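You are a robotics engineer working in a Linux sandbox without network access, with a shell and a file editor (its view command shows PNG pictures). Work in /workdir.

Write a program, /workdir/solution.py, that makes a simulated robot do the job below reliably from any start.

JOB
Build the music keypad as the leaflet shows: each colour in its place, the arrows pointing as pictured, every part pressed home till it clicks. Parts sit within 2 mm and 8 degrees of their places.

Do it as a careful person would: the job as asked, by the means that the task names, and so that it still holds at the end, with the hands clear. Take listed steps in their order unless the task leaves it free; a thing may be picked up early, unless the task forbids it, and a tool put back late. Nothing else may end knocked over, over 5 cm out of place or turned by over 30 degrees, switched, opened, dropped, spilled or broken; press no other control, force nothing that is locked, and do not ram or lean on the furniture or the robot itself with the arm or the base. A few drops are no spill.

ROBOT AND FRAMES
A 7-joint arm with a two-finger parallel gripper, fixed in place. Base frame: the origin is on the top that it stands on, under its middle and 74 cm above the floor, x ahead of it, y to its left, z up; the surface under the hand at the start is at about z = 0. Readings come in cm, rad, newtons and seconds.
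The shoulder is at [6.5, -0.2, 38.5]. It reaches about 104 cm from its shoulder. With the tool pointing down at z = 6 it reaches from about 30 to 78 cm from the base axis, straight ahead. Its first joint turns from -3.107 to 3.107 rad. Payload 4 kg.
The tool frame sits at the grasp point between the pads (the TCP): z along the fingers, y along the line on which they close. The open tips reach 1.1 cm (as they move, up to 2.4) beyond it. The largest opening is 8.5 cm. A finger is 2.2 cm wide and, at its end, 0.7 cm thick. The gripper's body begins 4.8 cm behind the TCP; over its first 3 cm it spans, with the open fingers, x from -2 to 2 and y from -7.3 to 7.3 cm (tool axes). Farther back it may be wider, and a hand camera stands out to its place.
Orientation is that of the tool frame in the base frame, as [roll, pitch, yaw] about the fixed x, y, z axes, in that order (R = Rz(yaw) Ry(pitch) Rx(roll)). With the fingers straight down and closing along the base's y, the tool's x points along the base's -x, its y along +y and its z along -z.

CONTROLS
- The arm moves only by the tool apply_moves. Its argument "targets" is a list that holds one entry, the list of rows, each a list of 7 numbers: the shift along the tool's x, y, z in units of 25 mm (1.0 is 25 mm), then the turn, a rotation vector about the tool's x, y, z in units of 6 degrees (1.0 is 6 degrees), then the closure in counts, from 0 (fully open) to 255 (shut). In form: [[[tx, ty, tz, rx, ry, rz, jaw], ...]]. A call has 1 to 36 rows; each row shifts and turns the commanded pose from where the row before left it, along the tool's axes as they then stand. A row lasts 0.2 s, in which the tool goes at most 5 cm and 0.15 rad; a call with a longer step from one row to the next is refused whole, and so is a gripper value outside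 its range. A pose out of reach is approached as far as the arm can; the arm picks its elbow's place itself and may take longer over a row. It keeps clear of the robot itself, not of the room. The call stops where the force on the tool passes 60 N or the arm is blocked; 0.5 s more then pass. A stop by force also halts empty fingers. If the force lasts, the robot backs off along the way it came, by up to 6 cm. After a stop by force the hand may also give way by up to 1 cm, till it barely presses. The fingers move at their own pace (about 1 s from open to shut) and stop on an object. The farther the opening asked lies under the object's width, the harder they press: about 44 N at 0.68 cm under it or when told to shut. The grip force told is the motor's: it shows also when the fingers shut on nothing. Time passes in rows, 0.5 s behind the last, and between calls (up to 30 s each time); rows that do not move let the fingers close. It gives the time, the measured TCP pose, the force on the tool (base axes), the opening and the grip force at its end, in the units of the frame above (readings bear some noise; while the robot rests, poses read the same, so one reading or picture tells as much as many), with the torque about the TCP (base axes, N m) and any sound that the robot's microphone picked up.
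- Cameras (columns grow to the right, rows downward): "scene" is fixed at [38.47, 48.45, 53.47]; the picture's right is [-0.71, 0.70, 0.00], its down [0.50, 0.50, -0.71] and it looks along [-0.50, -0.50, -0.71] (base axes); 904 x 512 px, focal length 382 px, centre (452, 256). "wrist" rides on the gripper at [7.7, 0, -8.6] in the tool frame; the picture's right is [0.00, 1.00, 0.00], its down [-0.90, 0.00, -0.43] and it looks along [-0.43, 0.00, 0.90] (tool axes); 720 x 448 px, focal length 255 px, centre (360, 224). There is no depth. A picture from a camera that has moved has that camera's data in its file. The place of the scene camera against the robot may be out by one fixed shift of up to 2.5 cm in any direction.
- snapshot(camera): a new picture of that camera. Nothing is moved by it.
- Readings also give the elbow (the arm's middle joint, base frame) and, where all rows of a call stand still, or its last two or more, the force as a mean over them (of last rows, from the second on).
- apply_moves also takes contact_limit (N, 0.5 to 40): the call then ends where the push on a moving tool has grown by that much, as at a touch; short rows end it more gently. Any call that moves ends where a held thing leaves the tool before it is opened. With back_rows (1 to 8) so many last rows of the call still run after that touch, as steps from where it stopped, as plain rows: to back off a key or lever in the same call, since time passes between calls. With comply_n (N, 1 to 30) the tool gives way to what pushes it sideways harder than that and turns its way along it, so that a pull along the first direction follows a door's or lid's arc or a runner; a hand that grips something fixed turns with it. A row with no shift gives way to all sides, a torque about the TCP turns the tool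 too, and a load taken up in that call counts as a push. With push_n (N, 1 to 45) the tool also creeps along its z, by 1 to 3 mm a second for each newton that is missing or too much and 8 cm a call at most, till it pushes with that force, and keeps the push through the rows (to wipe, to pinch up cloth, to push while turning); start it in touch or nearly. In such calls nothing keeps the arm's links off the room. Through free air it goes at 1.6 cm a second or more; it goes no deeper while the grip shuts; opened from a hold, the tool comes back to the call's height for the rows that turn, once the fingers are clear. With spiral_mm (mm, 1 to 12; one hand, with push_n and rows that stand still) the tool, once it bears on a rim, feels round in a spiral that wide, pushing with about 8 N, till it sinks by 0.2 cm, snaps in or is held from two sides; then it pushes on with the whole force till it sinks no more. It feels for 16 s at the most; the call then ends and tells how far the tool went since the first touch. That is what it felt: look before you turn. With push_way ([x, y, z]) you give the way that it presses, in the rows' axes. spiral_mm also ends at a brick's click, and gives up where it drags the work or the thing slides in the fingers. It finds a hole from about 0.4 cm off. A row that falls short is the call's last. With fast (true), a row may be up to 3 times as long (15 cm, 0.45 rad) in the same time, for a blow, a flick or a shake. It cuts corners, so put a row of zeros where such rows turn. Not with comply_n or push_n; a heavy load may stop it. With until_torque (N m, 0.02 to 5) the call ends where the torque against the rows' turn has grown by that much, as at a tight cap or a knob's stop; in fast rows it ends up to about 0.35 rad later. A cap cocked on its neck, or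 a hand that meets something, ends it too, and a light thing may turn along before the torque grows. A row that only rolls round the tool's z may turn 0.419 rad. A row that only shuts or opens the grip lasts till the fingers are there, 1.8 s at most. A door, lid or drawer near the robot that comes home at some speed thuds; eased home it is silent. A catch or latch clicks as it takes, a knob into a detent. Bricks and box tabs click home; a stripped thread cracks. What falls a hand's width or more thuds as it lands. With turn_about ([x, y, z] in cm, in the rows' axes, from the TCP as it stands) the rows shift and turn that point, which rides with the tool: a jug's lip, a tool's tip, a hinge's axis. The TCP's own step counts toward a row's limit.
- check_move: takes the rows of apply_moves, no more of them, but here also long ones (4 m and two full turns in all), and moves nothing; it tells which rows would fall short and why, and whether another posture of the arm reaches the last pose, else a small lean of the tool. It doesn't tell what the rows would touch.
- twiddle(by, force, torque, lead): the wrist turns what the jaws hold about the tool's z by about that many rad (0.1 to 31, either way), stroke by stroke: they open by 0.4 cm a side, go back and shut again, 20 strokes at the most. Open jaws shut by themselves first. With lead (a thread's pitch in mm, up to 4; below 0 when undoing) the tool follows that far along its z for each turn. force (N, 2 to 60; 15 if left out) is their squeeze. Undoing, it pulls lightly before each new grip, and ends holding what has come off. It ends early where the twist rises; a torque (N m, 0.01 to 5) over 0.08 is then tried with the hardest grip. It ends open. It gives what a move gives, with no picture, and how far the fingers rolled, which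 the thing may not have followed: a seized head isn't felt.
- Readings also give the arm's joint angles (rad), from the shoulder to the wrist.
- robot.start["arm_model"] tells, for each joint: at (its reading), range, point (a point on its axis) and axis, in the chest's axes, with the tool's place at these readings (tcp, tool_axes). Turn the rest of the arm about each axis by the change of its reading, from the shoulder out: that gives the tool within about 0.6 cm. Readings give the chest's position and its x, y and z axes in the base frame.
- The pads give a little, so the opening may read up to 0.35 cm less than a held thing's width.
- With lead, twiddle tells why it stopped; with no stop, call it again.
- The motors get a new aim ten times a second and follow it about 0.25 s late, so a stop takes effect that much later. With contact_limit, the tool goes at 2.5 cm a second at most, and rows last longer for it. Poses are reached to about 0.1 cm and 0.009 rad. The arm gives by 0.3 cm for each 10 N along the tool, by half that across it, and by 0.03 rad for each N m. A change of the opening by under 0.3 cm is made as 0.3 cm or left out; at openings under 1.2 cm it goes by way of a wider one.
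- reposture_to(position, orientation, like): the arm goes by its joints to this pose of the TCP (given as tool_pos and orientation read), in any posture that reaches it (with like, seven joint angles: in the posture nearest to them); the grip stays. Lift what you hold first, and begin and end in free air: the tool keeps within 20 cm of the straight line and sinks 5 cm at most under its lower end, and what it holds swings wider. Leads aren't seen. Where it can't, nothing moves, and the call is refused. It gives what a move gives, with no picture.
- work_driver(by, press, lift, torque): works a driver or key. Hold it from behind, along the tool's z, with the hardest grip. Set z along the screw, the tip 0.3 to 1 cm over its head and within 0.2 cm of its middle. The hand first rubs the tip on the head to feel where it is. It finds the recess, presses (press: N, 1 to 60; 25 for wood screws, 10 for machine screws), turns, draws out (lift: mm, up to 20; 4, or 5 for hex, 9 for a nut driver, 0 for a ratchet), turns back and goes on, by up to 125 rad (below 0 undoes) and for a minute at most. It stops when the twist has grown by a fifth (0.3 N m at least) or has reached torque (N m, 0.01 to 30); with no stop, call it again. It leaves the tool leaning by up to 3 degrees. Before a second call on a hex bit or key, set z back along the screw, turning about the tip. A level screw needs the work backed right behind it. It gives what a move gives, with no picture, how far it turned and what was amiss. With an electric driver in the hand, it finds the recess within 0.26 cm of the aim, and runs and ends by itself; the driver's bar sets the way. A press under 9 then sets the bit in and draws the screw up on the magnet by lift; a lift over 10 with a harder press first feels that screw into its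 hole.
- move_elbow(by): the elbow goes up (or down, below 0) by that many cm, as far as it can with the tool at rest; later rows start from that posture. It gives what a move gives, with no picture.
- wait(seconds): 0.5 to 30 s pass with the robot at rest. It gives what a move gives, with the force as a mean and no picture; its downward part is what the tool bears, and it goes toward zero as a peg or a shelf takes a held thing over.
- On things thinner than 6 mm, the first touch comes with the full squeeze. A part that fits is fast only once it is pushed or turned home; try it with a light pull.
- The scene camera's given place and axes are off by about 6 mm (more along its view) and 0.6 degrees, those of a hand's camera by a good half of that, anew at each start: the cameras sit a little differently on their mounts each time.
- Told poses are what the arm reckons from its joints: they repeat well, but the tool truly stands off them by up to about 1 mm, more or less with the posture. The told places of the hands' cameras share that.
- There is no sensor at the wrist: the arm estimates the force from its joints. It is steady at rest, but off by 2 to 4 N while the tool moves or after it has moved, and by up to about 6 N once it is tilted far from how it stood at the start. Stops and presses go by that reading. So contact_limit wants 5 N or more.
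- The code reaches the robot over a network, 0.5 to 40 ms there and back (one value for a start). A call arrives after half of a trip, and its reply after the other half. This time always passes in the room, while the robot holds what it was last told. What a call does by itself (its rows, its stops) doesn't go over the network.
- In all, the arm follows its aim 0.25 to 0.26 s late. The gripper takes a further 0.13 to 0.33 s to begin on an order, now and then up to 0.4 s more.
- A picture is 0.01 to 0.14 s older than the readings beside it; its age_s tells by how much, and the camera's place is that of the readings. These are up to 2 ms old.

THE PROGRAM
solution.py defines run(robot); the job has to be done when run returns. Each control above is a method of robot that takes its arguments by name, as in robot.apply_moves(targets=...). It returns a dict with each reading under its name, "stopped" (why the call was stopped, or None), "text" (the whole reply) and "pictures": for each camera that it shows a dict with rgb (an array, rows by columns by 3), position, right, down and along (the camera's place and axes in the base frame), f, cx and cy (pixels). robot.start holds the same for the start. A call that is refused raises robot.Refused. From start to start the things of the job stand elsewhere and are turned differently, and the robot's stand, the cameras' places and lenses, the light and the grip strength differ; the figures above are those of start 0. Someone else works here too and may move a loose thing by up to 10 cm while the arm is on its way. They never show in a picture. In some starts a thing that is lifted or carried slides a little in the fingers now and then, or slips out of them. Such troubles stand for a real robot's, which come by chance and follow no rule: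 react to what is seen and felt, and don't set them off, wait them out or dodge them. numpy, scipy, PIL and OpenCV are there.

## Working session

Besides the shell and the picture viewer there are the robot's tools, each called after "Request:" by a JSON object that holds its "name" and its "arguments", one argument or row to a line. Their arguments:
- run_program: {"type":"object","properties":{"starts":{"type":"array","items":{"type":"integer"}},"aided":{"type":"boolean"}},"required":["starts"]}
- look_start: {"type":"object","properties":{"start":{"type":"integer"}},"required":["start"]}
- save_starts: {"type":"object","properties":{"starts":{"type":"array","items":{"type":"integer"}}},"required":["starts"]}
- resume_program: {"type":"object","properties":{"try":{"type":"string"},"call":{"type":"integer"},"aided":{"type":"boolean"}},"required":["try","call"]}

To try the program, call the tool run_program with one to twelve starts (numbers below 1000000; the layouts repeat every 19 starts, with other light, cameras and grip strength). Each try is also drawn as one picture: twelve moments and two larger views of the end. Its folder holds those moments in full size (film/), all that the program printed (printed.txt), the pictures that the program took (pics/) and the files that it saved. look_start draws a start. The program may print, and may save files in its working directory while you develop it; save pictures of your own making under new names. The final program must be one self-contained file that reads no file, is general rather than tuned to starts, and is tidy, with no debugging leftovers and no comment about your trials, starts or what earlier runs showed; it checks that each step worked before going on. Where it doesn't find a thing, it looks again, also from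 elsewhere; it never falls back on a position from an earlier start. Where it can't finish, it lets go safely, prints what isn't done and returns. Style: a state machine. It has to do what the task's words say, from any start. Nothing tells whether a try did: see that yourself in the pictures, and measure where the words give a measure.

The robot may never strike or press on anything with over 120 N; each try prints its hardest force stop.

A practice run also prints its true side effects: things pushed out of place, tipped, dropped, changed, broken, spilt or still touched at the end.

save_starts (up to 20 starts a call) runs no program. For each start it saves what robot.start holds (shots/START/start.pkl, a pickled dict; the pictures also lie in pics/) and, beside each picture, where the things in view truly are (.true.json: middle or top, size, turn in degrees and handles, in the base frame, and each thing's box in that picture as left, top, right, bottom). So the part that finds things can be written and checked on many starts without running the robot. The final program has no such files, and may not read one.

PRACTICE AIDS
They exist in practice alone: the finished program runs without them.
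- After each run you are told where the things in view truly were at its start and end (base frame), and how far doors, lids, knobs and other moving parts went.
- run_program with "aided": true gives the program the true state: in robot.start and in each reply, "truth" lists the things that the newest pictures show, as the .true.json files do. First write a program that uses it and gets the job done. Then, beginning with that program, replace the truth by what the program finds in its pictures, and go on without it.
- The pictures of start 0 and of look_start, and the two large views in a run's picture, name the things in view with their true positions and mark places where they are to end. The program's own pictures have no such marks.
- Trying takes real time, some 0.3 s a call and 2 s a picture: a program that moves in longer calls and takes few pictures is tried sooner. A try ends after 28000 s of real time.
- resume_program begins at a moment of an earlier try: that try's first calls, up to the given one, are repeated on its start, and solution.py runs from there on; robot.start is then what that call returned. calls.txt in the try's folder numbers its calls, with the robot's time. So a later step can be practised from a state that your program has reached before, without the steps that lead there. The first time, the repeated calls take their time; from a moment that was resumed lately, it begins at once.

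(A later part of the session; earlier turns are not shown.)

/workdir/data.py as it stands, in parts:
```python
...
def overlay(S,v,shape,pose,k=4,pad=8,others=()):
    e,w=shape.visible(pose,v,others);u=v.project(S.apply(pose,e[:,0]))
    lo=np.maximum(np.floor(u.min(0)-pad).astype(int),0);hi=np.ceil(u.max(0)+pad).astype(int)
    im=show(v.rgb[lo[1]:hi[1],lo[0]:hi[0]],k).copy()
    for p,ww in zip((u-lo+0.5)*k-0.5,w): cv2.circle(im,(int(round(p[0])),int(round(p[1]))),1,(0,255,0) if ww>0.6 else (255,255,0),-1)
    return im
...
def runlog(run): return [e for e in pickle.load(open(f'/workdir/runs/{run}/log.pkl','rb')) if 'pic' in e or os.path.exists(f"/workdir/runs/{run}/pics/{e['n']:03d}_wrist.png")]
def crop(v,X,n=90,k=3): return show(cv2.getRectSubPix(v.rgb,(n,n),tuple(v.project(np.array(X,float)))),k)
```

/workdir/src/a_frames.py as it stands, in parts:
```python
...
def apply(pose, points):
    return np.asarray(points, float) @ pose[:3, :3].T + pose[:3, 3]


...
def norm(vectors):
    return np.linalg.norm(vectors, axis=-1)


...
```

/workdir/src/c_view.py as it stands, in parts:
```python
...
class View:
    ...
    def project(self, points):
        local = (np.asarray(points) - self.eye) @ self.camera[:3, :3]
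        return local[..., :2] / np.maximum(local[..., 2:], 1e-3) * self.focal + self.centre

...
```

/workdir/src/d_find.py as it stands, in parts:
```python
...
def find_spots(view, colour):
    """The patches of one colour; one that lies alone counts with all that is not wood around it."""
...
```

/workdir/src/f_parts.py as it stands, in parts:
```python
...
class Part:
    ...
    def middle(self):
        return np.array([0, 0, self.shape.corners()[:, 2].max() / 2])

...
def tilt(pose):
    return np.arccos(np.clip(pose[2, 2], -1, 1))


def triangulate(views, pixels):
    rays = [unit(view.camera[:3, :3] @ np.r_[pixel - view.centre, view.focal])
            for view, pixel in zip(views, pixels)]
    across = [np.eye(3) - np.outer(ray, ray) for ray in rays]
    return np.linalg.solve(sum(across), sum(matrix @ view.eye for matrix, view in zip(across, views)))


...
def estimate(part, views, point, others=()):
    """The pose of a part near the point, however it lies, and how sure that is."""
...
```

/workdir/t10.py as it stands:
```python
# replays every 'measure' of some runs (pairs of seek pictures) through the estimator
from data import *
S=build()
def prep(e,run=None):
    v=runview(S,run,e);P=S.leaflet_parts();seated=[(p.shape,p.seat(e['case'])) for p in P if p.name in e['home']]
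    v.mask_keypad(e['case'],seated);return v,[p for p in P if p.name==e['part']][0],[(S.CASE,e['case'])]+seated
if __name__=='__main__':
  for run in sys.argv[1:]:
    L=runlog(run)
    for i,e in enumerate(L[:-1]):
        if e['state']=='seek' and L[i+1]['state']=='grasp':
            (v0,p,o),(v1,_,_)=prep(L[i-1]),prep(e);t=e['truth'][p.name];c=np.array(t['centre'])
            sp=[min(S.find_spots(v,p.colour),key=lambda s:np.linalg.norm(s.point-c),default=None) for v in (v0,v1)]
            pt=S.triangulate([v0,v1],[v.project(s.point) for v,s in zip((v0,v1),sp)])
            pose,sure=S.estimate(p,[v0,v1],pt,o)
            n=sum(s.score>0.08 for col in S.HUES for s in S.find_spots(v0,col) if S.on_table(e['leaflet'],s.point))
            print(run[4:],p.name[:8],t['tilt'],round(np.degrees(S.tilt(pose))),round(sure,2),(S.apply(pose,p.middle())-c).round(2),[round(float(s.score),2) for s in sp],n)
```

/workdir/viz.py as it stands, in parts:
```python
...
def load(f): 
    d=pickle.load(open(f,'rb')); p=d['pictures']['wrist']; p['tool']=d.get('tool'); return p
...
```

Request:
{"name": "resume_program", "arguments": {
  "try": "021_start5",
  "call": 28,
  "aided": true
}}

```text
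start 5: the program ran to its end; ended at 1698 s after 1068 calls; force stops 0; side effects: none; picture: runs/023_start5/film.png
truly, at the start (base frame, cm): keypad case middle [26.5, 22.4, 1.4], turned -7.0 degrees; blue key switch middle [25.2, 14.3, 0.9], turned 113.0 degrees; teal key cap middle [45.6, 2.1, 0.5], turned -27.0 degrees; red key switch middle [36.7, 22.9, 0.9], turned 79.0 degrees; white key cap middle [38.8, 27.6, 0.5], turned -132.0 degrees; yellow key switch middle [32.5, 11.2, 0.9], turned -111.0 degrees; pink key cap middle [16.4, 21.7, 0.5], turned -107.0 degrees; green key switch middle [16.0, 10.2, 0.9], turned -49.0 degrees; orange key cap middle [39.4, 37.3, 0.5], turned -68.0 degrees; volume knob middle [31.3, 32.8, 0.8], turned 13.0 degrees; keypad leaflet middle [8.2, 47.2, 13.3], turned 4.0 degrees; switch holder middle [4.9, 18.8, 0.4], turned 5.0 degrees
truly, at the end (base frame, cm): keypad case middle [26.5, 22.5, 1.4], turned -4.0 degrees; teal key cap middle [22.4, 22.7, 2.9], turned -4.0 degrees; white key cap middle [24.3, 22.6, 2.9], turned -4.0 degrees; pink key cap middle [26.2, 22.5, 3.0], turned 175.0 degrees; orange key cap middle [28.1, 22.4, 2.9], turned -4.0 degrees; volume knob middle [30.9, 22.2, 2.5], turned -35.0 degrees; switch holder middle [4.9, 18.8, 0.4], turned 5.0 degrees; keypad leaflet middle [8.2, 47.2, 13.3], turned 4.0 degrees
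insert: the blue switch slipped out
insert: the red switch slipped out
insert: the red switch slipped out
choose: no way to take the red switch
choose: no way to take the red switch
press: the red switch did not click
press: the red switch did not click
insert: the yellow switch slipped out
insert: the green switch slipped out
grasp: the arm did not get there
insert: the teal cap slipped out
grasp: the arm did not get there
seek: the arm did not get there
seek: the arm did not get there
seek: the arm did not get there
seek: the arm did not get there
insert: the teal cap slipped out
seek: the arm did not get there
seek: the arm did not get there
insert: the teal cap slipped out
insert: the pink cap slipped out
insert: the pink cap slipped out
insert: the orange cap slipped out
carry: the arm did not get there
carry: the arm did not get there
grasp: the arm did not get there
seek: the arm did not get there
grasp: the arm did not get there
grasp: the arm did not get there
carry: the arm did not get there
insert: the orange cap slipped out
The keypad is built.
{'blue switch set down': 3, 'red switch set down': 6, 'yellow switch set down': 2, 'green switch set down': 2, 'teal cap set down': 8, 'pink cap set down': 2, 'orange cap set down': 8} calls 1096 pics 215 t 1697.7 cpu 183 maxf 54
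```

```bash
cd /workdir; grep -E "DROP|  sure|pick|TROUBLE|blocked|reach|near" runs/023_start5/log.txt | cut -c1-190 | sed -n 1,150p
```

```text
  sure 0.88 [25.12 14.32  0.01] tilt 0.0 [-0.08  0.02  0.01] ([25.2, 14.3, 0.9], 0)
  pick [ 0.61 28.05  3.04 -0.2   0.03  0.14] to [ 0.83 30.39  3.93 -0.95  0.11  0.08] FIT 2.86
DROP blue switch [ -6.83 -11.52   0.7 ] 112
  TROUBLE the blue switch slipped out 0.8 ([18.2, 11.8, 0.7], 112)
  sure 0.53 [17.55 12.37  1.06] tilt 112.69 [-0.07 -0.02  0.02] ([18.2, 11.8, 0.7], 112)
  pick [ 0.78 26.69  2.72  0.01 -0.    0.3 ] to [ 0.65 55.09  2.74  0.67 -0.19  0.24] ROUGH 3.12
  sure 0.6 [46.93 23.77  1.46] tilt 137.27 [0.02 0.03 0.  ] ([47.5, 23.6, 0.8], 139)
  pick [ 0.33 61.    2.86 -0.56  0.28  0.44] to [ 0.37 28.46  2.82 -0.   -0.   -0.53] MOVE 2.86
  sure 0.78 [47.63 15.98  0.58] tilt 76.39 [-0.05 -0.02 -0.01] ([48.5, 16.3, 0.8], 76)
  pick [ 0.36 61.57  2.88 -0.01  0.    0.53] to [ 0.53 40.16  2.75 -0.   -0.   -0.21] MOVE 2.86
  sure 0.84 [46.81 23.96  0.1 ] tilt 33.82 [0.04 0.01 0.05] ([47.2, 24.2, 0.8], 34)
  pick [ 0.53 65.86  2.82 -0.    0.    0.59] to [ 0.94 28.35  3.88  2.08  0.   -0.  ] FIT 2.86
  sure 0.82 [36.74 22.94 -0.03] tilt 0.0 [ 0.04  0.04 -0.03] ([36.7, 22.9, 0.9], 0)
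  pick [ 0.65 38.69  2.95  0.73 -0.   -0.  ] to [ 0.88 29.39  3.86 -1.01 -0.    0.  ] FIT 2.86
DROP red switch [ 0.31 -5.21  0.82] 139
  TROUBLE the red switch slipped out 0.81 ([26.1, 17.2, 0.8], 139)
  sure 0.53 [26.   17.87  1.46] tilt 137.36 [-0.05  0.06  0.  ] ([26.1, 17.2, 0.8], 139)
  pick [-0.36 23.47  2.71  2.    0.82  0.38] to [ 0.53 52.04  2.71 -0.   -0.    0.15] MOVE 2.86
  sure 0.75 [46.75 23.95  0.57] tilt 76.24 [ 0.   -0.   -0.02] ([46.0, 23.5, 0.8], 76)
  pick [ 0.53 45.77  2.7   0.01  0.   -0.  ] to [ 0.37 65.69  2.68  0.   -0.    0.74] MOVE 2.86
  sure 0.91 [47.59 15.98  0.09] tilt 33.73 [0.03 0.   0.04] ([47.1, 15.8, 0.8], 34)
  pick [ 0.37 33.43  2.7  -0.   -0.   -0.31] to [ 0.68 34.39  3.98 -0.81  0.2   0.19] FIT 2.86
DROP red switch [-2.18  0.04  2.12] 90
  TROUBLE the red switch slipped out 0.84 ([24.3, 22.7, 2.1], 90)
  sure 0.67 [23.61 22.33  1.22] tilt 77.19 [-0.04  0.23 -0.68] ([24.3, 22.7, 2.1], 90)
  TROUBLE no way to take the red switch 0.87 ([24.3, 22.7, 2.1], 90)
  sure 0.69 [23.59 22.33  1.23] tilt 77.15 [-0.06  0.23 -0.67] ([24.3, 22.7, 2.1], 90)
  TROUBLE no way to take the red switch 0.86 ([24.3, 22.7, 2.1], 90)
  sure 0.71 [23.72 22.18  1.56] tilt 78.39 [ 0.08  0.06 -0.36] ([24.3, 22.7, 2.1], 90)
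  pick [ 0.89 29.22  4.16 -0.89 -0.    0.  ] to [ 0.54 47.9   3.21 -0.01 -0.   -0.  ] ROUGH 3.08
  sure 0.62 [47.07 24.32  1.03] tilt 110.71 [-0.05 -0.06  0.01] ([47.3, 25.2, 0.7], 112)
  pick [ 0.56 48.86  2.63  0.8  -0.    0.  ] to [ 0.37 27.86  2.82 -0.   -0.   -0.59] MOVE 2.86
  sure 0.74 [47.57 15.88  0.59] tilt 76.53 [-0.02  0.    0.  ] ([48.4, 16.2, 0.8], 76)
  pick [ 0.37 64.89  2.81  0.01 -0.01  0.66] to [ 0.53 44.2   2.7  -0.   -0.   -0.08] MOVE 2.86
  sure 0.78 [47.15 24.13 -0.02] tilt 0.0 [-0.05  0.03  0.08] ([47.2, 24.1, 0.8], 34)
  pick [ 0.53 48.15  2.96  0.01 -0.   -0.  ] to [ 0.88 29.34  3.87 -1.01 -0.    0.  ] FIT 2.86
  TROUBLE the red switch did not click 0.83 ([24.2, 22.7, 2.1], 21)
  sure 0.86 [24.16 22.65  1.26] tilt 0.46 [-0.03 -0.06  0.06] ([24.2, 22.7, 2.1], 21)
  TROUBLE the red switch did not click 0.92 ([24.3, 22.7, 2.1], 21)
  sure 0.81 [23.69 22.73  1.3 ] tilt 32.96 [-0.13 -0.03 -0.04] ([24.3, 22.7, 2.1], 21)
  pick [ 0.89 29.28  4.16 -0.89 -0.    0.  ] to [ 0.53 48.07  2.96  0.   -0.    0.  ] ROUGH 3.03
  sure 0.8 [47.26 24.26  0.  ] tilt 0.0 [-0.04 -0.04  0.  ] ([47.3, 24.3, 0.9], 0)
  pick [ 0.53 48.31  2.98  0.   -0.   -0.  ] to [ 0.88 29.38  3.88 -1.01 -0.    0.  ] FIT 2.86
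  sure 0.89 [32.46 11.26 -0.01] tilt 0.0 [-0.04  0.06 -0.01] ([32.5, 11.2, 0.9], 0)
  pick [ 0.39 29.08  2.97 -0.75 -0.    0.  ] to [ 0.83 30.43  3.87 -0.89 -0.    0.  ] FIT 2.86
DROP yellow switch [6.05 5.37 0.71] 112
  TROUBLE the yellow switch slipped out 0.73 ([32.8, 27.4, 0.7], 112)
  sure 0.49 [33.39 26.8   1.04] tilt 110.41 [-0.01 -0.01  0.03] ([32.8, 27.4, 0.7], 112)
  pick [ 0.81 38.25  2.65  1.55  0.   -0.  ] to [ 0.53 30.57  2.82 -0.   -0.   -0.59] MOVE 2.86
  sure 0.83 [46.57 23.81  0.58] tilt 76.92 [-0.07 -0.04 -0.02] ([47.4, 24.3, 0.8], 76)
  pick [ 0.53 64.04  2.92  0.01 -0.    0.53] to [ 0.37 37.12  2.79 -0.   -0.   -0.22] MOVE 2.86
  sure 0.88 [47.61 15.98  0.11] tilt 34.58 [-0.02 -0.03  0.05] ([48.1, 16.2, 0.8], 34)
  pick [ 0.37 63.48  2.82  0.01 -0.01  0.6 ] to [ 0.83 30.41  3.86  2.25  0.   -0.  ] FIT 2.86
  sure 0.75 [16.01 10.16 -0.02] tilt 0.0 [ 0.01 -0.04 -0.02] ([16.0, 10.2, 0.9], 0)
  pick [ 0.74 30.38  2.83 -0.05  0.02  0.52] to [ 0.53 63.4   2.85  0.   -0.    0.52] MOVE 2.86
  sure 0.86 [46.71 23.89  0.01] tilt 0.0 [ 0.01 -0.01  0.01] ([46.7, 23.9, 0.9], 0)
  pick [ 0.53 47.65  2.99  0.   -0.   -0.  ] to [ 0.78 31.68  3.89 -0.84 -0.    0.  ] FIT 2.86
DROP green switch [ 3.54 -1.31  2.39] 112
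  TROUBLE the green switch slipped out 0.85 ([29.9, 20.9, 2.4], 112)
  sure 0.57 [30.73 20.71  2.86] tilt 110.65 [0.01 0.02 0.14] ([29.9, 20.9, 2.4], 112)
  pick [ 1.61 27.73  4.5  -1.86 -0.87  0.27] to [ 0.53 61.18  2.81 -0.   -0.    0.43] MOVE 2.86
     #470 [25.34, 20.24, 7.82] [-1.5, 1.1, -1.6] 2.79  out of reach, approached as far as the arm can: row 15 (row 15: the arm would meet the robot's body; short by 0.4 cm and 0.07 rad)
  TROUBLE the arm did not get there 0.87 ([29.9, 20.9, 2.4], 112)
  sure 0.57 [30.74 20.73  2.74] tilt 110.66 [0.03 0.04 0.02] ([29.9, 20.9, 2.4], 112)
  pick [ 1.42 26.36  4.56 -1.67 -0.66  0.07] to [ 0.53 67.82  2.74 -0.   -0.    0.67] MOVE 2.86
  sure 0.88 [46.86 23.98  0.09] tilt 33.98 [0.03 0.02 0.03] ([46.4, 23.7, 0.8], 34)
  pick [ 0.52 28.77  2.81  0.03  0.02 -0.59] to [ 0.78 31.66  3.84 -0.84 -0.    0.  ] FIT 2.86
  sure 1.07 [45.63  2.07  0.01] tilt 0.0 [ 0.03 -0.03  0.04] ([45.6, 2.1, 0.5], 0)
  pick [ 0.05 40.07  2.68 -0.52 -0.    0.  ] to [ 0.93 28.21  5.   -0.99 -0.    0.  ] FIT 3.1
DROP teal cap [ 4.61 -4.15  0.54] 180
  TROUBLE the teal cap slipped out 0.74 ([30.8, 18.0, 0.5], 180)
  sure 0.92 [30.8  18.07  1.04] tilt 180.0 [-0.    0.07  0.02] ([30.8, 18.0, 0.5], 180)
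  pick [-0.11 38.14  2.63  2.21  0.73  0.54] to [ 0.53 62.56  2.58 -0.   -0.    0.47] MOVE 2.5
     #543 [32.05, 13.85, 7.53] [0.2, -1.1, 1.3] 2.49  out of reach, approached as far as the arm can: row 26 (row 26: joint 2, 7 at its end (1 is at the shoulder); short by 0.4 cm and 0.105 
  TROUBLE the arm did not get there 0.76 ([30.8, 18.0, 0.5], 180)
     #547 [32.44, 12.96, 7.48] [0.9, -0.3, -0.3] 3.08  out of reach, approached as far as the arm can: row 2 (row 2: joint 7 at its end (1 is at the shoulder); short by 0.9 cm and 0.052 rad)
  TROUBLE the arm did not get there 0.76 ([30.8, 18.0, 0.5], 180)
     #548 [32.46, 12.94, 7.46] [0.4, -0.7, -0.5] 3.08  out of reach, approached as far as the arm can: row 2 (row 2: joint 7 at its end (1 is at the shoulder); short by 0.9 cm and 0.105 rad)
  TROUBLE the arm did not get there 0.76 ([30.8, 18.0, 0.5], 180)
  sure 0.94 [30.82 18.07  1.03] tilt 180.0 [0.02 0.07 0.01] ([30.8, 18.0, 0.5], 180)
  pick [ 0.63 30.7   2.59  1.2  -0.   -0.  ] to [ 0.53 47.23  2.61  0.   -0.   -0.  ] ROUGH 2.92
  sure 0.94 [46.72 23.92  1.04] tilt 180.0 [0.02 0.02 0.01] ([46.7, 23.9, 0.5], 180)
  pick [ 0.53 30.66  2.84  0.01  0.   -0.52] to [ 0.46 68.96  2.32  0.17 -0.14  0.84] MOVE 3.1
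     #584 [49.49, 17.4, 3.28] [4.2, -1.5, -1.8] 2.68  out of reach, approached as far as the arm can: row 1 (row 1: joint 6, 7 at its end (1 is at the shoulder); short by 0.7 cm and 0.0 rad)
     #585 [49.67, 17.46, 3.6] [4.0, -1.6, -1.3] 3.19  out of reach, approached as far as the arm can: row 1 (row 1: joint 6, 7 at its end (1 is at the shoulder); short by 1.3 cm and 0.0 rad)
  TROUBLE the arm did not get there 0.96 ([47.3, 15.7, 0.8], 103)
     #586 [49.74, 17.69, 3.79] [4.8, -1.7, -0.7] 3.19  out of reach, approached as far as the arm can: row 1 (row 1: joint 6, 7 at its end (1 is at the shoulder); short by 1.7 cm and 0.0 rad
  sure 0.92 [47.7  16.03  0.92] tilt 102.78 [-0.01  0.03 -0.  ] ([47.3, 15.7, 0.8], 103)
  pick [ 0.21 28.34  2.85  0.43  0.22 -0.48] to [ 0.35 69.45  2.46 -0.35  0.28  0.78] MOVE 3.1
     #604 [50.97, 23.93, 5.04] [2.7, -1.4, 0.9] 2.68  out of reach, approached as far as the arm can: row 3 (row 3: joint 6 at its end (1 is at the shoulder); short by 1.9 cm and 0.0 rad)
     #605 [51.12, 23.97, 5.18] [3.3, -1.3, 0.4] 3.15  out of reach, approached as far as the arm can: row 1 (row 1: joint 6 at its end (1 is at the shoulder); short by 1.6 cm and 0.0 rad)
  TROUBLE the arm did not get there 0.95 ([47.0, 24.0, 0.5], 0)
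     #606 [51.33, 23.88, 5.53] [3.1, -1.1, 0.8] 3.19  out of reach, approached as far as the arm can: row 1 (row 1: joint 6 at its end (1 is at the shoulder); short by 1.4 cm and 0.0 rad)
  sure 1.06 [47.03 23.96  0.02] tilt 0.0 [ 0.03 -0.04  0.05] ([47.0, 24.0, 0.5], 0)
  pick [ 0.54 47.74  2.69  1.03 -0.   -0.  ] to [ 0.93 28.23  5.01 -0.99 -0.    0.  ] FIT 3.1
DROP teal cap [-5.82  0.21  5.43] 6
  TROUBLE the teal cap slipped out 0.95 ([20.7, 23.0, 5.4], 6)
  sure 0.91 [14.92 24.    1.03] tilt 180.0 [-5.78  1.   -4.89] ([20.7, 23.0, 5.4], 6)
  pick [ 0.61 27.63  2.83 -1.15  0.48  0.22] to [ 0.53 63.15  2.85  0.   -0.    0.52] MOVE 3.1
  sure 0.95 [46.73 23.93  1.02] tilt 180.0 [ 0.03  0.03 -0.  ] ([46.7, 23.9, 0.5], 180)
  pick [ 0.53 30.68  2.83  0.    0.   -0.52] to [ 0.46 68.96  2.32  0.17 -0.14  0.84] MOVE 3.1
     #657 [50.94, 18.45, 4.96] [4.1, -1.7, -0.6] 2.68  out of reach, approached as far as the arm can: row 3 (row 3: joint 6 at its end (1 is at the shoulder); short by 2.0 cm and 0.0 rad)
     #658 [51.46, 18.86, 5.69] [4.1, -1.9, -1.0] 3.19  out of reach, approached as far as the arm can: row 1 (row 1: joint 6 at its end (1 is at the shoulder); short by 1.0 cm and 0.017 rad)
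  TROUBLE the arm did not get there 0.92 ([47.1, 15.6, 0.8], 103)
     #659 [51.72, 19.05, 6.19] [3.8, -2.0, -1.2] 3.19  out of reach, approached as far as the arm can: row 1 (row 1: joint 6 at its end (1 is at the shoulder); short by 0.8 cm and 0.0 rad)
  sure 0.93 [47.54 15.92  0.91] tilt 102.82 [ 0.02  0.01 -0.01] ([47.1, 15.6, 0.8], 103)
  pick [ 0.2  28.2   2.84  0.44  0.23 -0.48] to [ 0.35 69.45  2.46 -0.35  0.28  0.78] MOVE 3.1
     #676 [51.14, 23.93, 5.23] [3.0, -1.6, 1.7] 2.68  out of reach, approached as far as the arm can: row 3 (row 3: joint 6 at its end (1 is at the shoulder); short by 1.6 cm and 0.0 rad)
     #677 [51.34, 23.88, 5.54] [3.4, -0.7, 1.4] 3.19  out of reach, approached as far as the arm can: row 1 (row 1: joint 6 at its end (1 is at the shoulder); short by 1.4 cm and 0.0 rad)
  TROUBLE the arm did not get there 0.91 ([46.5, 23.9, 0.5], 0)
     #678 [51.55, 23.74, 6.0] [3.3, -0.7, 1.0] 3.19  out of reach, approached as far as the arm can: row 1 (row 1: joint 6 at its end (1 is at the shoulder); short by 0.9 cm and 0.0 rad)
  sure 1.01 [46.49 23.86 -0.03] tilt 0.0 [-0.01 -0.04 -0.  ] ([46.5, 23.9, 0.5], 0)
  pick [ 0.53 47.39  2.64 -0.5  -0.    0.  ] to [ 0.93 28.23  5.01 -0.99 -0.    0.  ] FIT 3.1
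DROP teal cap [-1.77 -8.55  0.53] 180
  TROUBLE the teal cap slipped out 0.9 ([24.2, 14.0, 0.5], 180)
  sure 0.87 [24.23 13.99  1.02] tilt 180.0 [ 0.03 -0.01 -0.  ] ([24.2, 14.0, 0.5], 180)
  pick [ 0.36 44.33  2.7  -0.29  0.23  0.75] to [ 0.53 28.55  2.54 -0.   -0.   -0.59] MOVE 3.1
  sure 0.89 [46.65 23.9   0.94] tilt 103.08 [-0.01  0.07  0.02] ([47.1, 24.1, 0.8], 103)
  pick [ 0.53 64.33  2.88  0.01  0.    0.52] to [ 0.85 26.26  2.44 -1.01 -0.71 -0.45] MOVE 3.1
  sure 1.09 [47.5  16.01 -0.  ] tilt 0.0 [0.   0.01 0.02] ([47.5, 16.0, 0.5], 0)
  pick [ 0.37 44.1   2.67 -0.53 -0.    0.  ] to [ 0.93 28.23  5.01  2.15  0.   -0.  ] FIT 3.1
  sure 1.06 [38.81 27.63 -0.  ] tilt 0.0 [0.01 0.03 0.02] ([38.8, 27.6, 0.5], 0)
  pick [ 0.7  42.45  2.67  0.14 -0.   -0.  ] to [ 0.88 29.34  5.01  2.19  0.   -0.  ] FIT 3.1
  sure 0.99 [16.39 21.7   0.01] tilt 0.0 [-0.01  0.    0.03] ([16.4, 21.7, 0.5], 0)
  pick [ 1.15 28.27  2.73  0.14 -0.02  0.14] to [ 0.74 33.02  5.09 -0.81  0.1   0.1 ] FIT 3.1
DROP pink cap [-1.43  3.73  0.8 ] 103
  TROUBLE the pink cap slipped out 0.88 ([25.3, 26.3, 0.8], 103)
  sure 0.87 [25.01 26.66  0.92] tilt 102.68 [ 0.01 -0.06  0.  ] ([25.3, 26.3, 0.8], 103)
  pick [ 0.94 32.88  2.58  0.37 -0.   -0.  ] to [ 0.52 47.26  2.57  0.01 -0.   -0.  ] ROUGH 3.38
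  sure 0.85 [46.09 23.49  0.92] tilt 102.62 [-0.05 -0.05  0.  ] ([46.4, 23.1, 0.8], 103)
  pick [ 0.18 49.56  2.86  1.92  0.49  0.18] to [ 0.32 68.45  2.46  0.   -0.    0.83] MOVE 3.1
     #824 [53.16, 15.65, 6.4] [3.1, -0.6, -0.1] 2.68  out of reach, approached as far as the arm can: row 4 (row 4: joint 6 at its end (1 is at the shoulder); short by 1.7 cm and 0.035 rad)
  sure 0.98 [47.59 13.86  0.02] tilt 0.46 [-0.02  0.06  0.04] ([47.6, 13.8, 0.5], 0)
  pick [ 0.32 44.08  2.69  0.01  0.   -0.01] to [ 0.83 30.58  5.13 -0.89 -0.    0.  ] FIT 3.1
DROP pink cap [-0.34 -0.03  2.91] 0
  TROUBLE the pink cap slipped out 0.8 ([26.2, 22.5, 3.0], 0)
  sure 1.07 [26.19 22.48  2.54] tilt 0.94 [-0.02 -0.02  0.07] ([26.2, 22.5, 3.0], 0)
  sure 1.09 [39.38 37.29  0.01] tilt 0.0 [-0.02 -0.01  0.03] ([39.4, 37.3, 0.5], 0)
  pick [ 0.83 49.85  2.68 -2.02  0.    0.  ] to [ 0.78 31.69  5.02 -0.85 -0.    0.  ] FIT 3.1
DROP orange cap [ 0.88 -6.3   0.52] 180
  TROUBLE the orange cap slipped out 0.88 ([26.9, 16.1, 0.5], 180)
  sure 0.92 [26.89 16.1   1.04] tilt 180.0 [-0.01 -0.    0.01] ([26.9, 16.1, 0.5], 180)
  pick [ 0.59 49.57  2.72 -0.07  0.06  0.78] to [ 0.53 28.55  2.54 -0.   -0.   -0.59] MOVE 3.1
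  sure 0.92 [46.81 23.93  0.91] tilt 102.77 [ 0.05 -0.   -0.01] ([47.2, 24.2, 0.8], 103)
  pick [ 0.53 64.62  2.84  0.01 -0.    0.53] to [ 0.85 26.38  2.46 -1.   -0.7  -0.45] MOVE 3.1
  sure 1.1 [47.72 15.99 -0.02] tilt 0.0 [0.02 0.09 0.01] ([47.7, 15.9, 0.5], 0)
  pick [ 0.37 44.29  2.65 -0.52 -0.    0.  ] to [ 0.78 31.69  5.02  2.29  0.   -0.  ] FIT 3.1
     #915 [35.45, 21.37, 7.56] [-0.4, -0.3, -0.9] 1.73  out of reach, approached as far as the arm can: row 16 (row 16: joint 7 at its end (1 is at the shoulder); short by 0.7 cm and 0.122 r
  TROUBLE the arm did not get there 0.89 ([35.3, 21.8, 5.5], 0)
  sure 1.07 [46.81 23.88  0.01] tilt 0.0 [ 0.01 -0.02  0.03] ([46.8, 23.9, 0.5], 0)
```

```bash
cd /workdir && L=runs/023_start5/log.txt; n=$(grep -n "DROP pink cap \[-0.34" $L | cut -d: -f1); sed -n "$n,+16p" $L | cut -c1-170; echo ...; n=$(grep -n "sure 0.78 \[47.15 24.13" $L | cut -d: -f1); sed -n "$((n-2)),+46p" $L | cut -c1-150; echo ...; grep -E "reach" $L | tail -9 | cut -c1-220
```

```text
DROP pink cap [-0.34 -0.03  2.91] 0
  TROUBLE the pink cap slipped out 0.8 ([26.2, 22.5, 3.0], 0)
recover #839 pink cap t 1294.8
seek #839 pink cap t 1294.8
  measure [25.98 22.73  0.9 ] 1.07 0.94
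  sure 1.07 [26.19 22.48  2.54] tilt 0.94 [-0.02 -0.02  0.07] ([26.2, 22.5, 3.0], 0)
choose #845 pink cap t 1301.4
press #845 pink cap t 1301.4
     #849 [26.63, 22.46, 5.92] [-0.1, -0.8, 0.8] 0.0 touch heard: snap
  height 0.07
verify #851 pink cap t 1310.2
  share pink cap True [0.75 1.   0.97] [-0.03  0.02  0.03] case 0.74 [26.44 22.45 -0.02]
seek #853 orange cap t 1311.9
  measure [38.82 36.87  0.9 ] 1.09 0.0
  sure 1.09 [39.38 37.29  0.01] tilt 0.0 [-0.02 -0.01  0.03] ([39.4, 37.3, 0.5], 0)
choose #857 orange cap t 1315.8
  pick [ 0.83 49.85  2.68 -2.02  0.    0.  ] to [ 0.78 31.69  5.02 -0.85 -0.    0.  ] FIT 3.1
...
seek #252 red switch t 404.4
  measure [47.22 24.2   0.77] 0.78 0.0
  sure 0.78 [47.15 24.13 -0.02] tilt 0.0 [-0.05  0.03  0.08] ([47.2, 24.1, 0.8], 34)
choose #256 red switch t 407.8
  pick [ 0.53 48.15  2.96  0.01 -0.   -0.  ] to [ 0.88 29.34  3.87 -1.01 -0.    0.  ] FIT 2.86
grasp #256 red switch t 407.8
  w 1.56 held [-0.45  0.    2.97] sure 0.66
carry #262 red switch t 416.8
insert #263 red switch t 419.0
  inhand False [ 0.08  0.02 -0.  ] 0.63 w 1.56 1.56 true [-0.08 -0.02  0.03] 34
     #266 [24.72, 22.68, 4.28] [0.0, -1.2, 1.6] 1.56 touch
     #267 [24.71, 22.67, 4.28] [1.3, -1.5, 9.4] 1.56 
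     #268 [24.66, 22.66, 4.17] [-1.2, -2.0, 17.2] 1.56 
   case 0.84 height 0.44 0.33 -> verify
verify #271 red switch t 427.3
  share red switch True [0.73 1.  ] [-0.1  -0.06  0.  ] case 0.83 [26.43 22.38 -0.02]
press #273 red switch t 428.8
     #277 [24.67, 22.6, 5.35] [-0.1, -1.6, 1.6] 0.0 touch
     #278 [24.67, 22.61, 5.32] [-0.6, -2.2, 9.0] 0.0 
     #279 [24.68, 22.64, 5.28] [-1.1, -3.1, 19.6] 0.0 
     #280 [24.68, 22.64, 5.28] [-1.6, -3.7, 27.6] 0.0 
     #281 [24.69, 22.64, 5.27] [-3.0, -2.8, 35.5] 0.0 
     #282 [24.69, 22.64, 5.26] [-3.6, -3.7, 46.2] 0.0 
  TROUBLE the red switch did not click 0.83 ([24.2, 22.7, 2.1], 21)
recover #284 red switch t 440.3
seek #284 red switch t 440.3
  measure [24.1 22.8  0.9] 0.86 0.46
  sure 0.86 [24.16 22.65  1.26] tilt 0.46 [-0.03 -0.06  0.06] ([24.2, 22.7, 2.1], 21)
choose #290 red switch t 446.5
press #290 red switch t 446.5
     #294 [24.72, 22.59, 5.35] [-0.9, -0.4, 0.8] 0.0 touch
     #295 [24.72, 22.6, 5.31] [-1.4, -1.0, 7.9] 0.0 
     #296 [24.73, 22.62, 5.29] [-2.0, -1.8, 18.6] 0.0 
     #297 [24.73, 22.62, 5.28] [-2.4, -2.5, 26.8] 0.0 
     #298 [24.73, 22.62, 5.28] [-2.8, -3.2, 35.0] 0.0 
     #299 [24.73, 22.62, 5.27] [-3.2, -3.8, 45.6] 0.0 
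     #300 [24.73, 22.62, 5.26] [-3.7, -4.6, 53.7] 0.0 
  TROUBLE the red switch did not click 0.92 ([24.3, 22.7, 2.1], 21)
recover #302 red switch t 462.1
seek #302 red switch t 462.1
  measure [24.09 22.82  0.9 ] 0.81 32.96
  sure 0.81 [23.69 22.73  1.3 ] tilt 32.96 [-0.13 -0.03 -0.04] ([24.3, 22.7, 2.1], 21)
choose #308 red switch t 468.1
  pick [ 0.89 29.28  4.16 -0.89 -0.    0.  ] to [ 0.53 48.07  2.96  0.   -0.    0.  ] ROUGH 3.03
grasp #308 red switch t 468.1
  w 1.41 held [-0.75 -0.26  3.08] sure 0.9
set_down #314 red switch t 478.1
...
     #824 [53.16, 15.65, 6.4] [3.1, -0.6, -0.1] 2.68  out of reach, approached as far as the arm can: row 4 (row 4: joint 6 at its end (1 is at the shoulder); short by 1.7 cm and 0.035 rad)
     #915 [35.45, 21.37, 7.56] [-0.4, -0.3, -0.9] 1.73  out of reach, approached as far as the arm can: row 16 (row 16: joint 7 at its end (1 is at the shoulder); short by 0.7 cm and 0.122 rad)
     #934 [34.89, 24.45, 7.47] [1.0, 0.5, -1.1] 1.77  out of reach, approached as far as the arm can: row 13 (row 13: joint 7 at its end (1 is at the shoulder); short by 0.3 cm and 0.052 rad)
     #946 [46.5, 24.28, 7.44] [-0.1, -0.2, -0.7] 3.08  out of reach, approached as far as the arm can: row 16 (row 16: joint 7 at its end (1 is at the shoulder); short by 0.0 cm and 0.07 rad)
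     #947 [46.54, 23.81, 7.5] [0.4, -0.1, -0.2] 3.08  out of reach, approached as far as the arm can: row 2 (row 2: joint 7 at its end (1 is at the shoulder); short by 1.8 cm and 0.0 rad)
     #954 [46.42, 23.8, 7.52] [-0.2, -0.2, -0.9] 3.08  out of reach, approached as far as the arm can: row 5 (row 5: joint 7 at its end (1 is at the shoulder); short by 0.3 cm and 0.122 rad)
     #961 [46.87, 23.67, 7.5] [0.5, -0.4, -0.7] 3.08  out of reach, approached as far as the arm can: row 4 (row 4: joint 7 at its end (1 is at the shoulder); short by 0.1 cm and 0.122 rad)
     #974 [34.31, 22.53, 7.51] [0.2, -0.7, -0.6] 1.73  out of reach, approached as far as the arm can: row 21 (row 21: joint 7 at its end (1 is at the shoulder); short by 0.3 cm and 0.052 rad)
     #1012 [26.57, 22.19, 7.39] [-0.5, -1.0, 0.3] 1.73  out of reach, approached as far as the arm can: row 3 (row 3: joint 4 at its end (1 is at the shoulder); short by 0.3 cm and 0.052 rad)
```

```bash
cd /workdir && python3 - <<'E'
import pickle,numpy as np
s=pickle.load(open('shots/5/start.pkl','rb'))
import json
m=s['arm_model']
print(json.dumps(m,default=lambda x:np.asarray(x).tolist())[:1800])
print({k:v for k,v in s.items() if 'chest' in k or k in('joint angles','tool_pos')})
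E
```

```text
{"at": [1.40342, 0.50894, -0.10332, 1.75144, 0.06475, 0.88349, 1.6071], "range": [[-3.05433, 3.05433], [-2.19911, 2.19911], [-3.05433, 3.05433], [0.03491, 2.53073], [-3.05433, 3.05433], [-2.04204, 2.04204], [-3.05433, 3.05433]], "point": [[6.0, 0.0, -12.83], [6.53, -0.09, 0.0], [8.87, 9.91, 18.38], [9.94, 20.07, 36.78], [9.88, 36.23, 23.61], [10.16, 44.42, 16.89], [10.14, 44.44, 0.15]], "axis": [[0.0, 0.0, 1.0], [-0.986, 0.1666, 0.0], [-0.0812, -0.4804, -0.8733], [-0.9958, 0.0769, 0.0502], [-0.0278, -0.7731, 0.6337], [-0.9994, 0.036, 0.0002], [0.0001, -0.0011, 1.0]], "slides": [false, false, false, false, false, false, false], "tcp": [10.14, 44.45, -14.06], "tool_axes": [[-1.0, -0.0004, 0.0001], [-0.0004, 1.0, 0.0011], [-0.0001, 0.0011, -1.0]]}
{'tool_pos': [10.13, 44.46, 24.42], 'joint angles': [1.403, 0.51, -0.103, 1.752, 0.065, 0.883, 1.607], 'chest position': [-0.01, 0.0, 38.48], 'chest axes': [[1.0, 0.0002, 0.0], [-0.0002, 1.0, 0.0], [0.0, 0.0, 1.0]]}
```

```bash
cd /workdir && cat > t11.py <<'E'
from t10 import *
run=sys.argv[1];L=runlog(run);ims=[]
for n in map(int,sys.argv[2:]):
    i=[k for k,e in enumerate(L) if e['n']<=n][-1]
    (v0,p,o),(v1,_,_)=prep(L[i-1]),prep(L[i]);t=L[i]['truth'][p.name];c=np.array(t['centre'])
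    sp=[min(S.find_spots(v,p.colour),key=lambda s:np.linalg.norm(v.project(s.point)-v.project(c)),default=None) for v in (v0,v1)]
    pt=S.triangulate([v0,v1],[v.project(s.point) for v,s in zip((v0,v1),sp)])
    pose,sure=S.estimate(p,[v0,v1],pt,o);print(n,t['tilt'],c,pt)
    for tr in S.estimate.trials[:5]: print('   ',round(tr[0],2),np.round(tr[2],2),round(np.degrees(S.tilt(tr[1]))),(S.apply(tr[1],p.middle())-c).round(2))
    for v in (v0,v1): ims+=[crop(v,c,60,4)]+[cv2.resize(overlay(S,v,p.shape,S.estimate.trials[0][1],others=o),(240,240))]
cv2.imwrite('v/t11.png',np.vstack([np.hstack(ims[i:i+4]) for i in range(0,len(ims),4)]))
E
grep -n "^choose" runs/023_start5/log.txt | sed -n 9,11p; python3 t11.py 023_start5 256 290 $(grep "^choose" runs/023_start5/log.txt | sed -n 9p | sed 's/choose #\([0-9]*\).*/\1/')
```

```text
97:choose #178 red switch t 284.1
109:choose #195 red switch t 307.2
115:choose #201 red switch t 316.1
256 34 [47.2 24.1  0.8] [47.187 24.135  0.813]
    0.78 [0.   0.78 0.73 0.  ] 0 [-0.05  0.03  0.08]
    0.76 [34.    0.8   0.67  0.  ] 32 [-0.05  0.03  0.06]
    0.76 [34.    0.8   0.67  0.  ] 32 [-0.05  0.03  0.05]
    0.74 [34.    0.78  0.65  0.  ] 33 [-0.04 -0.    0.05]
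    0.64 [77.    0.65  0.6   0.  ] 75 [-0.2  -0.06 -0.02]
290 21 [24.2 22.7  2.1] [24.193 22.628  2.071]
    0.86 [0.   0.94 0.73 0.  ] 1 [-0.03 -0.06  0.06]
    0.84 [34.    0.93  0.7   0.  ] 33 [-0.03 -0.07  0.03]
    0.79 [34.    0.9   0.63  0.  ] 34 [-0.03 -0.12  0.06]
    0.78 [34.    0.88  0.63  0.  ] 34 [-0.09 -0.05 -0.03]
    0.61 [77.    0.69  0.51  0.  ] 76 [-0.22 -0.1   0.11]
178 34 [47.1 15.8  0.8] [47.158 15.811  1.054]
    0.91 [34.    0.88  0.89  0.  ] 34 [0.03 0.   0.04]
    0.91 [34.    0.87  0.89  0.  ] 34 [0.03 0.   0.04]
    0.91 [34.    0.87  0.89  0.  ] 34 [0.03 0.   0.04]
    0.71 [0.   0.67 0.69 0.  ] 0 [0.06 0.01 0.09]
    0.58 [77.    0.57  0.57  0.  ] 76 [ 0.14  0.03 -0.02]
```

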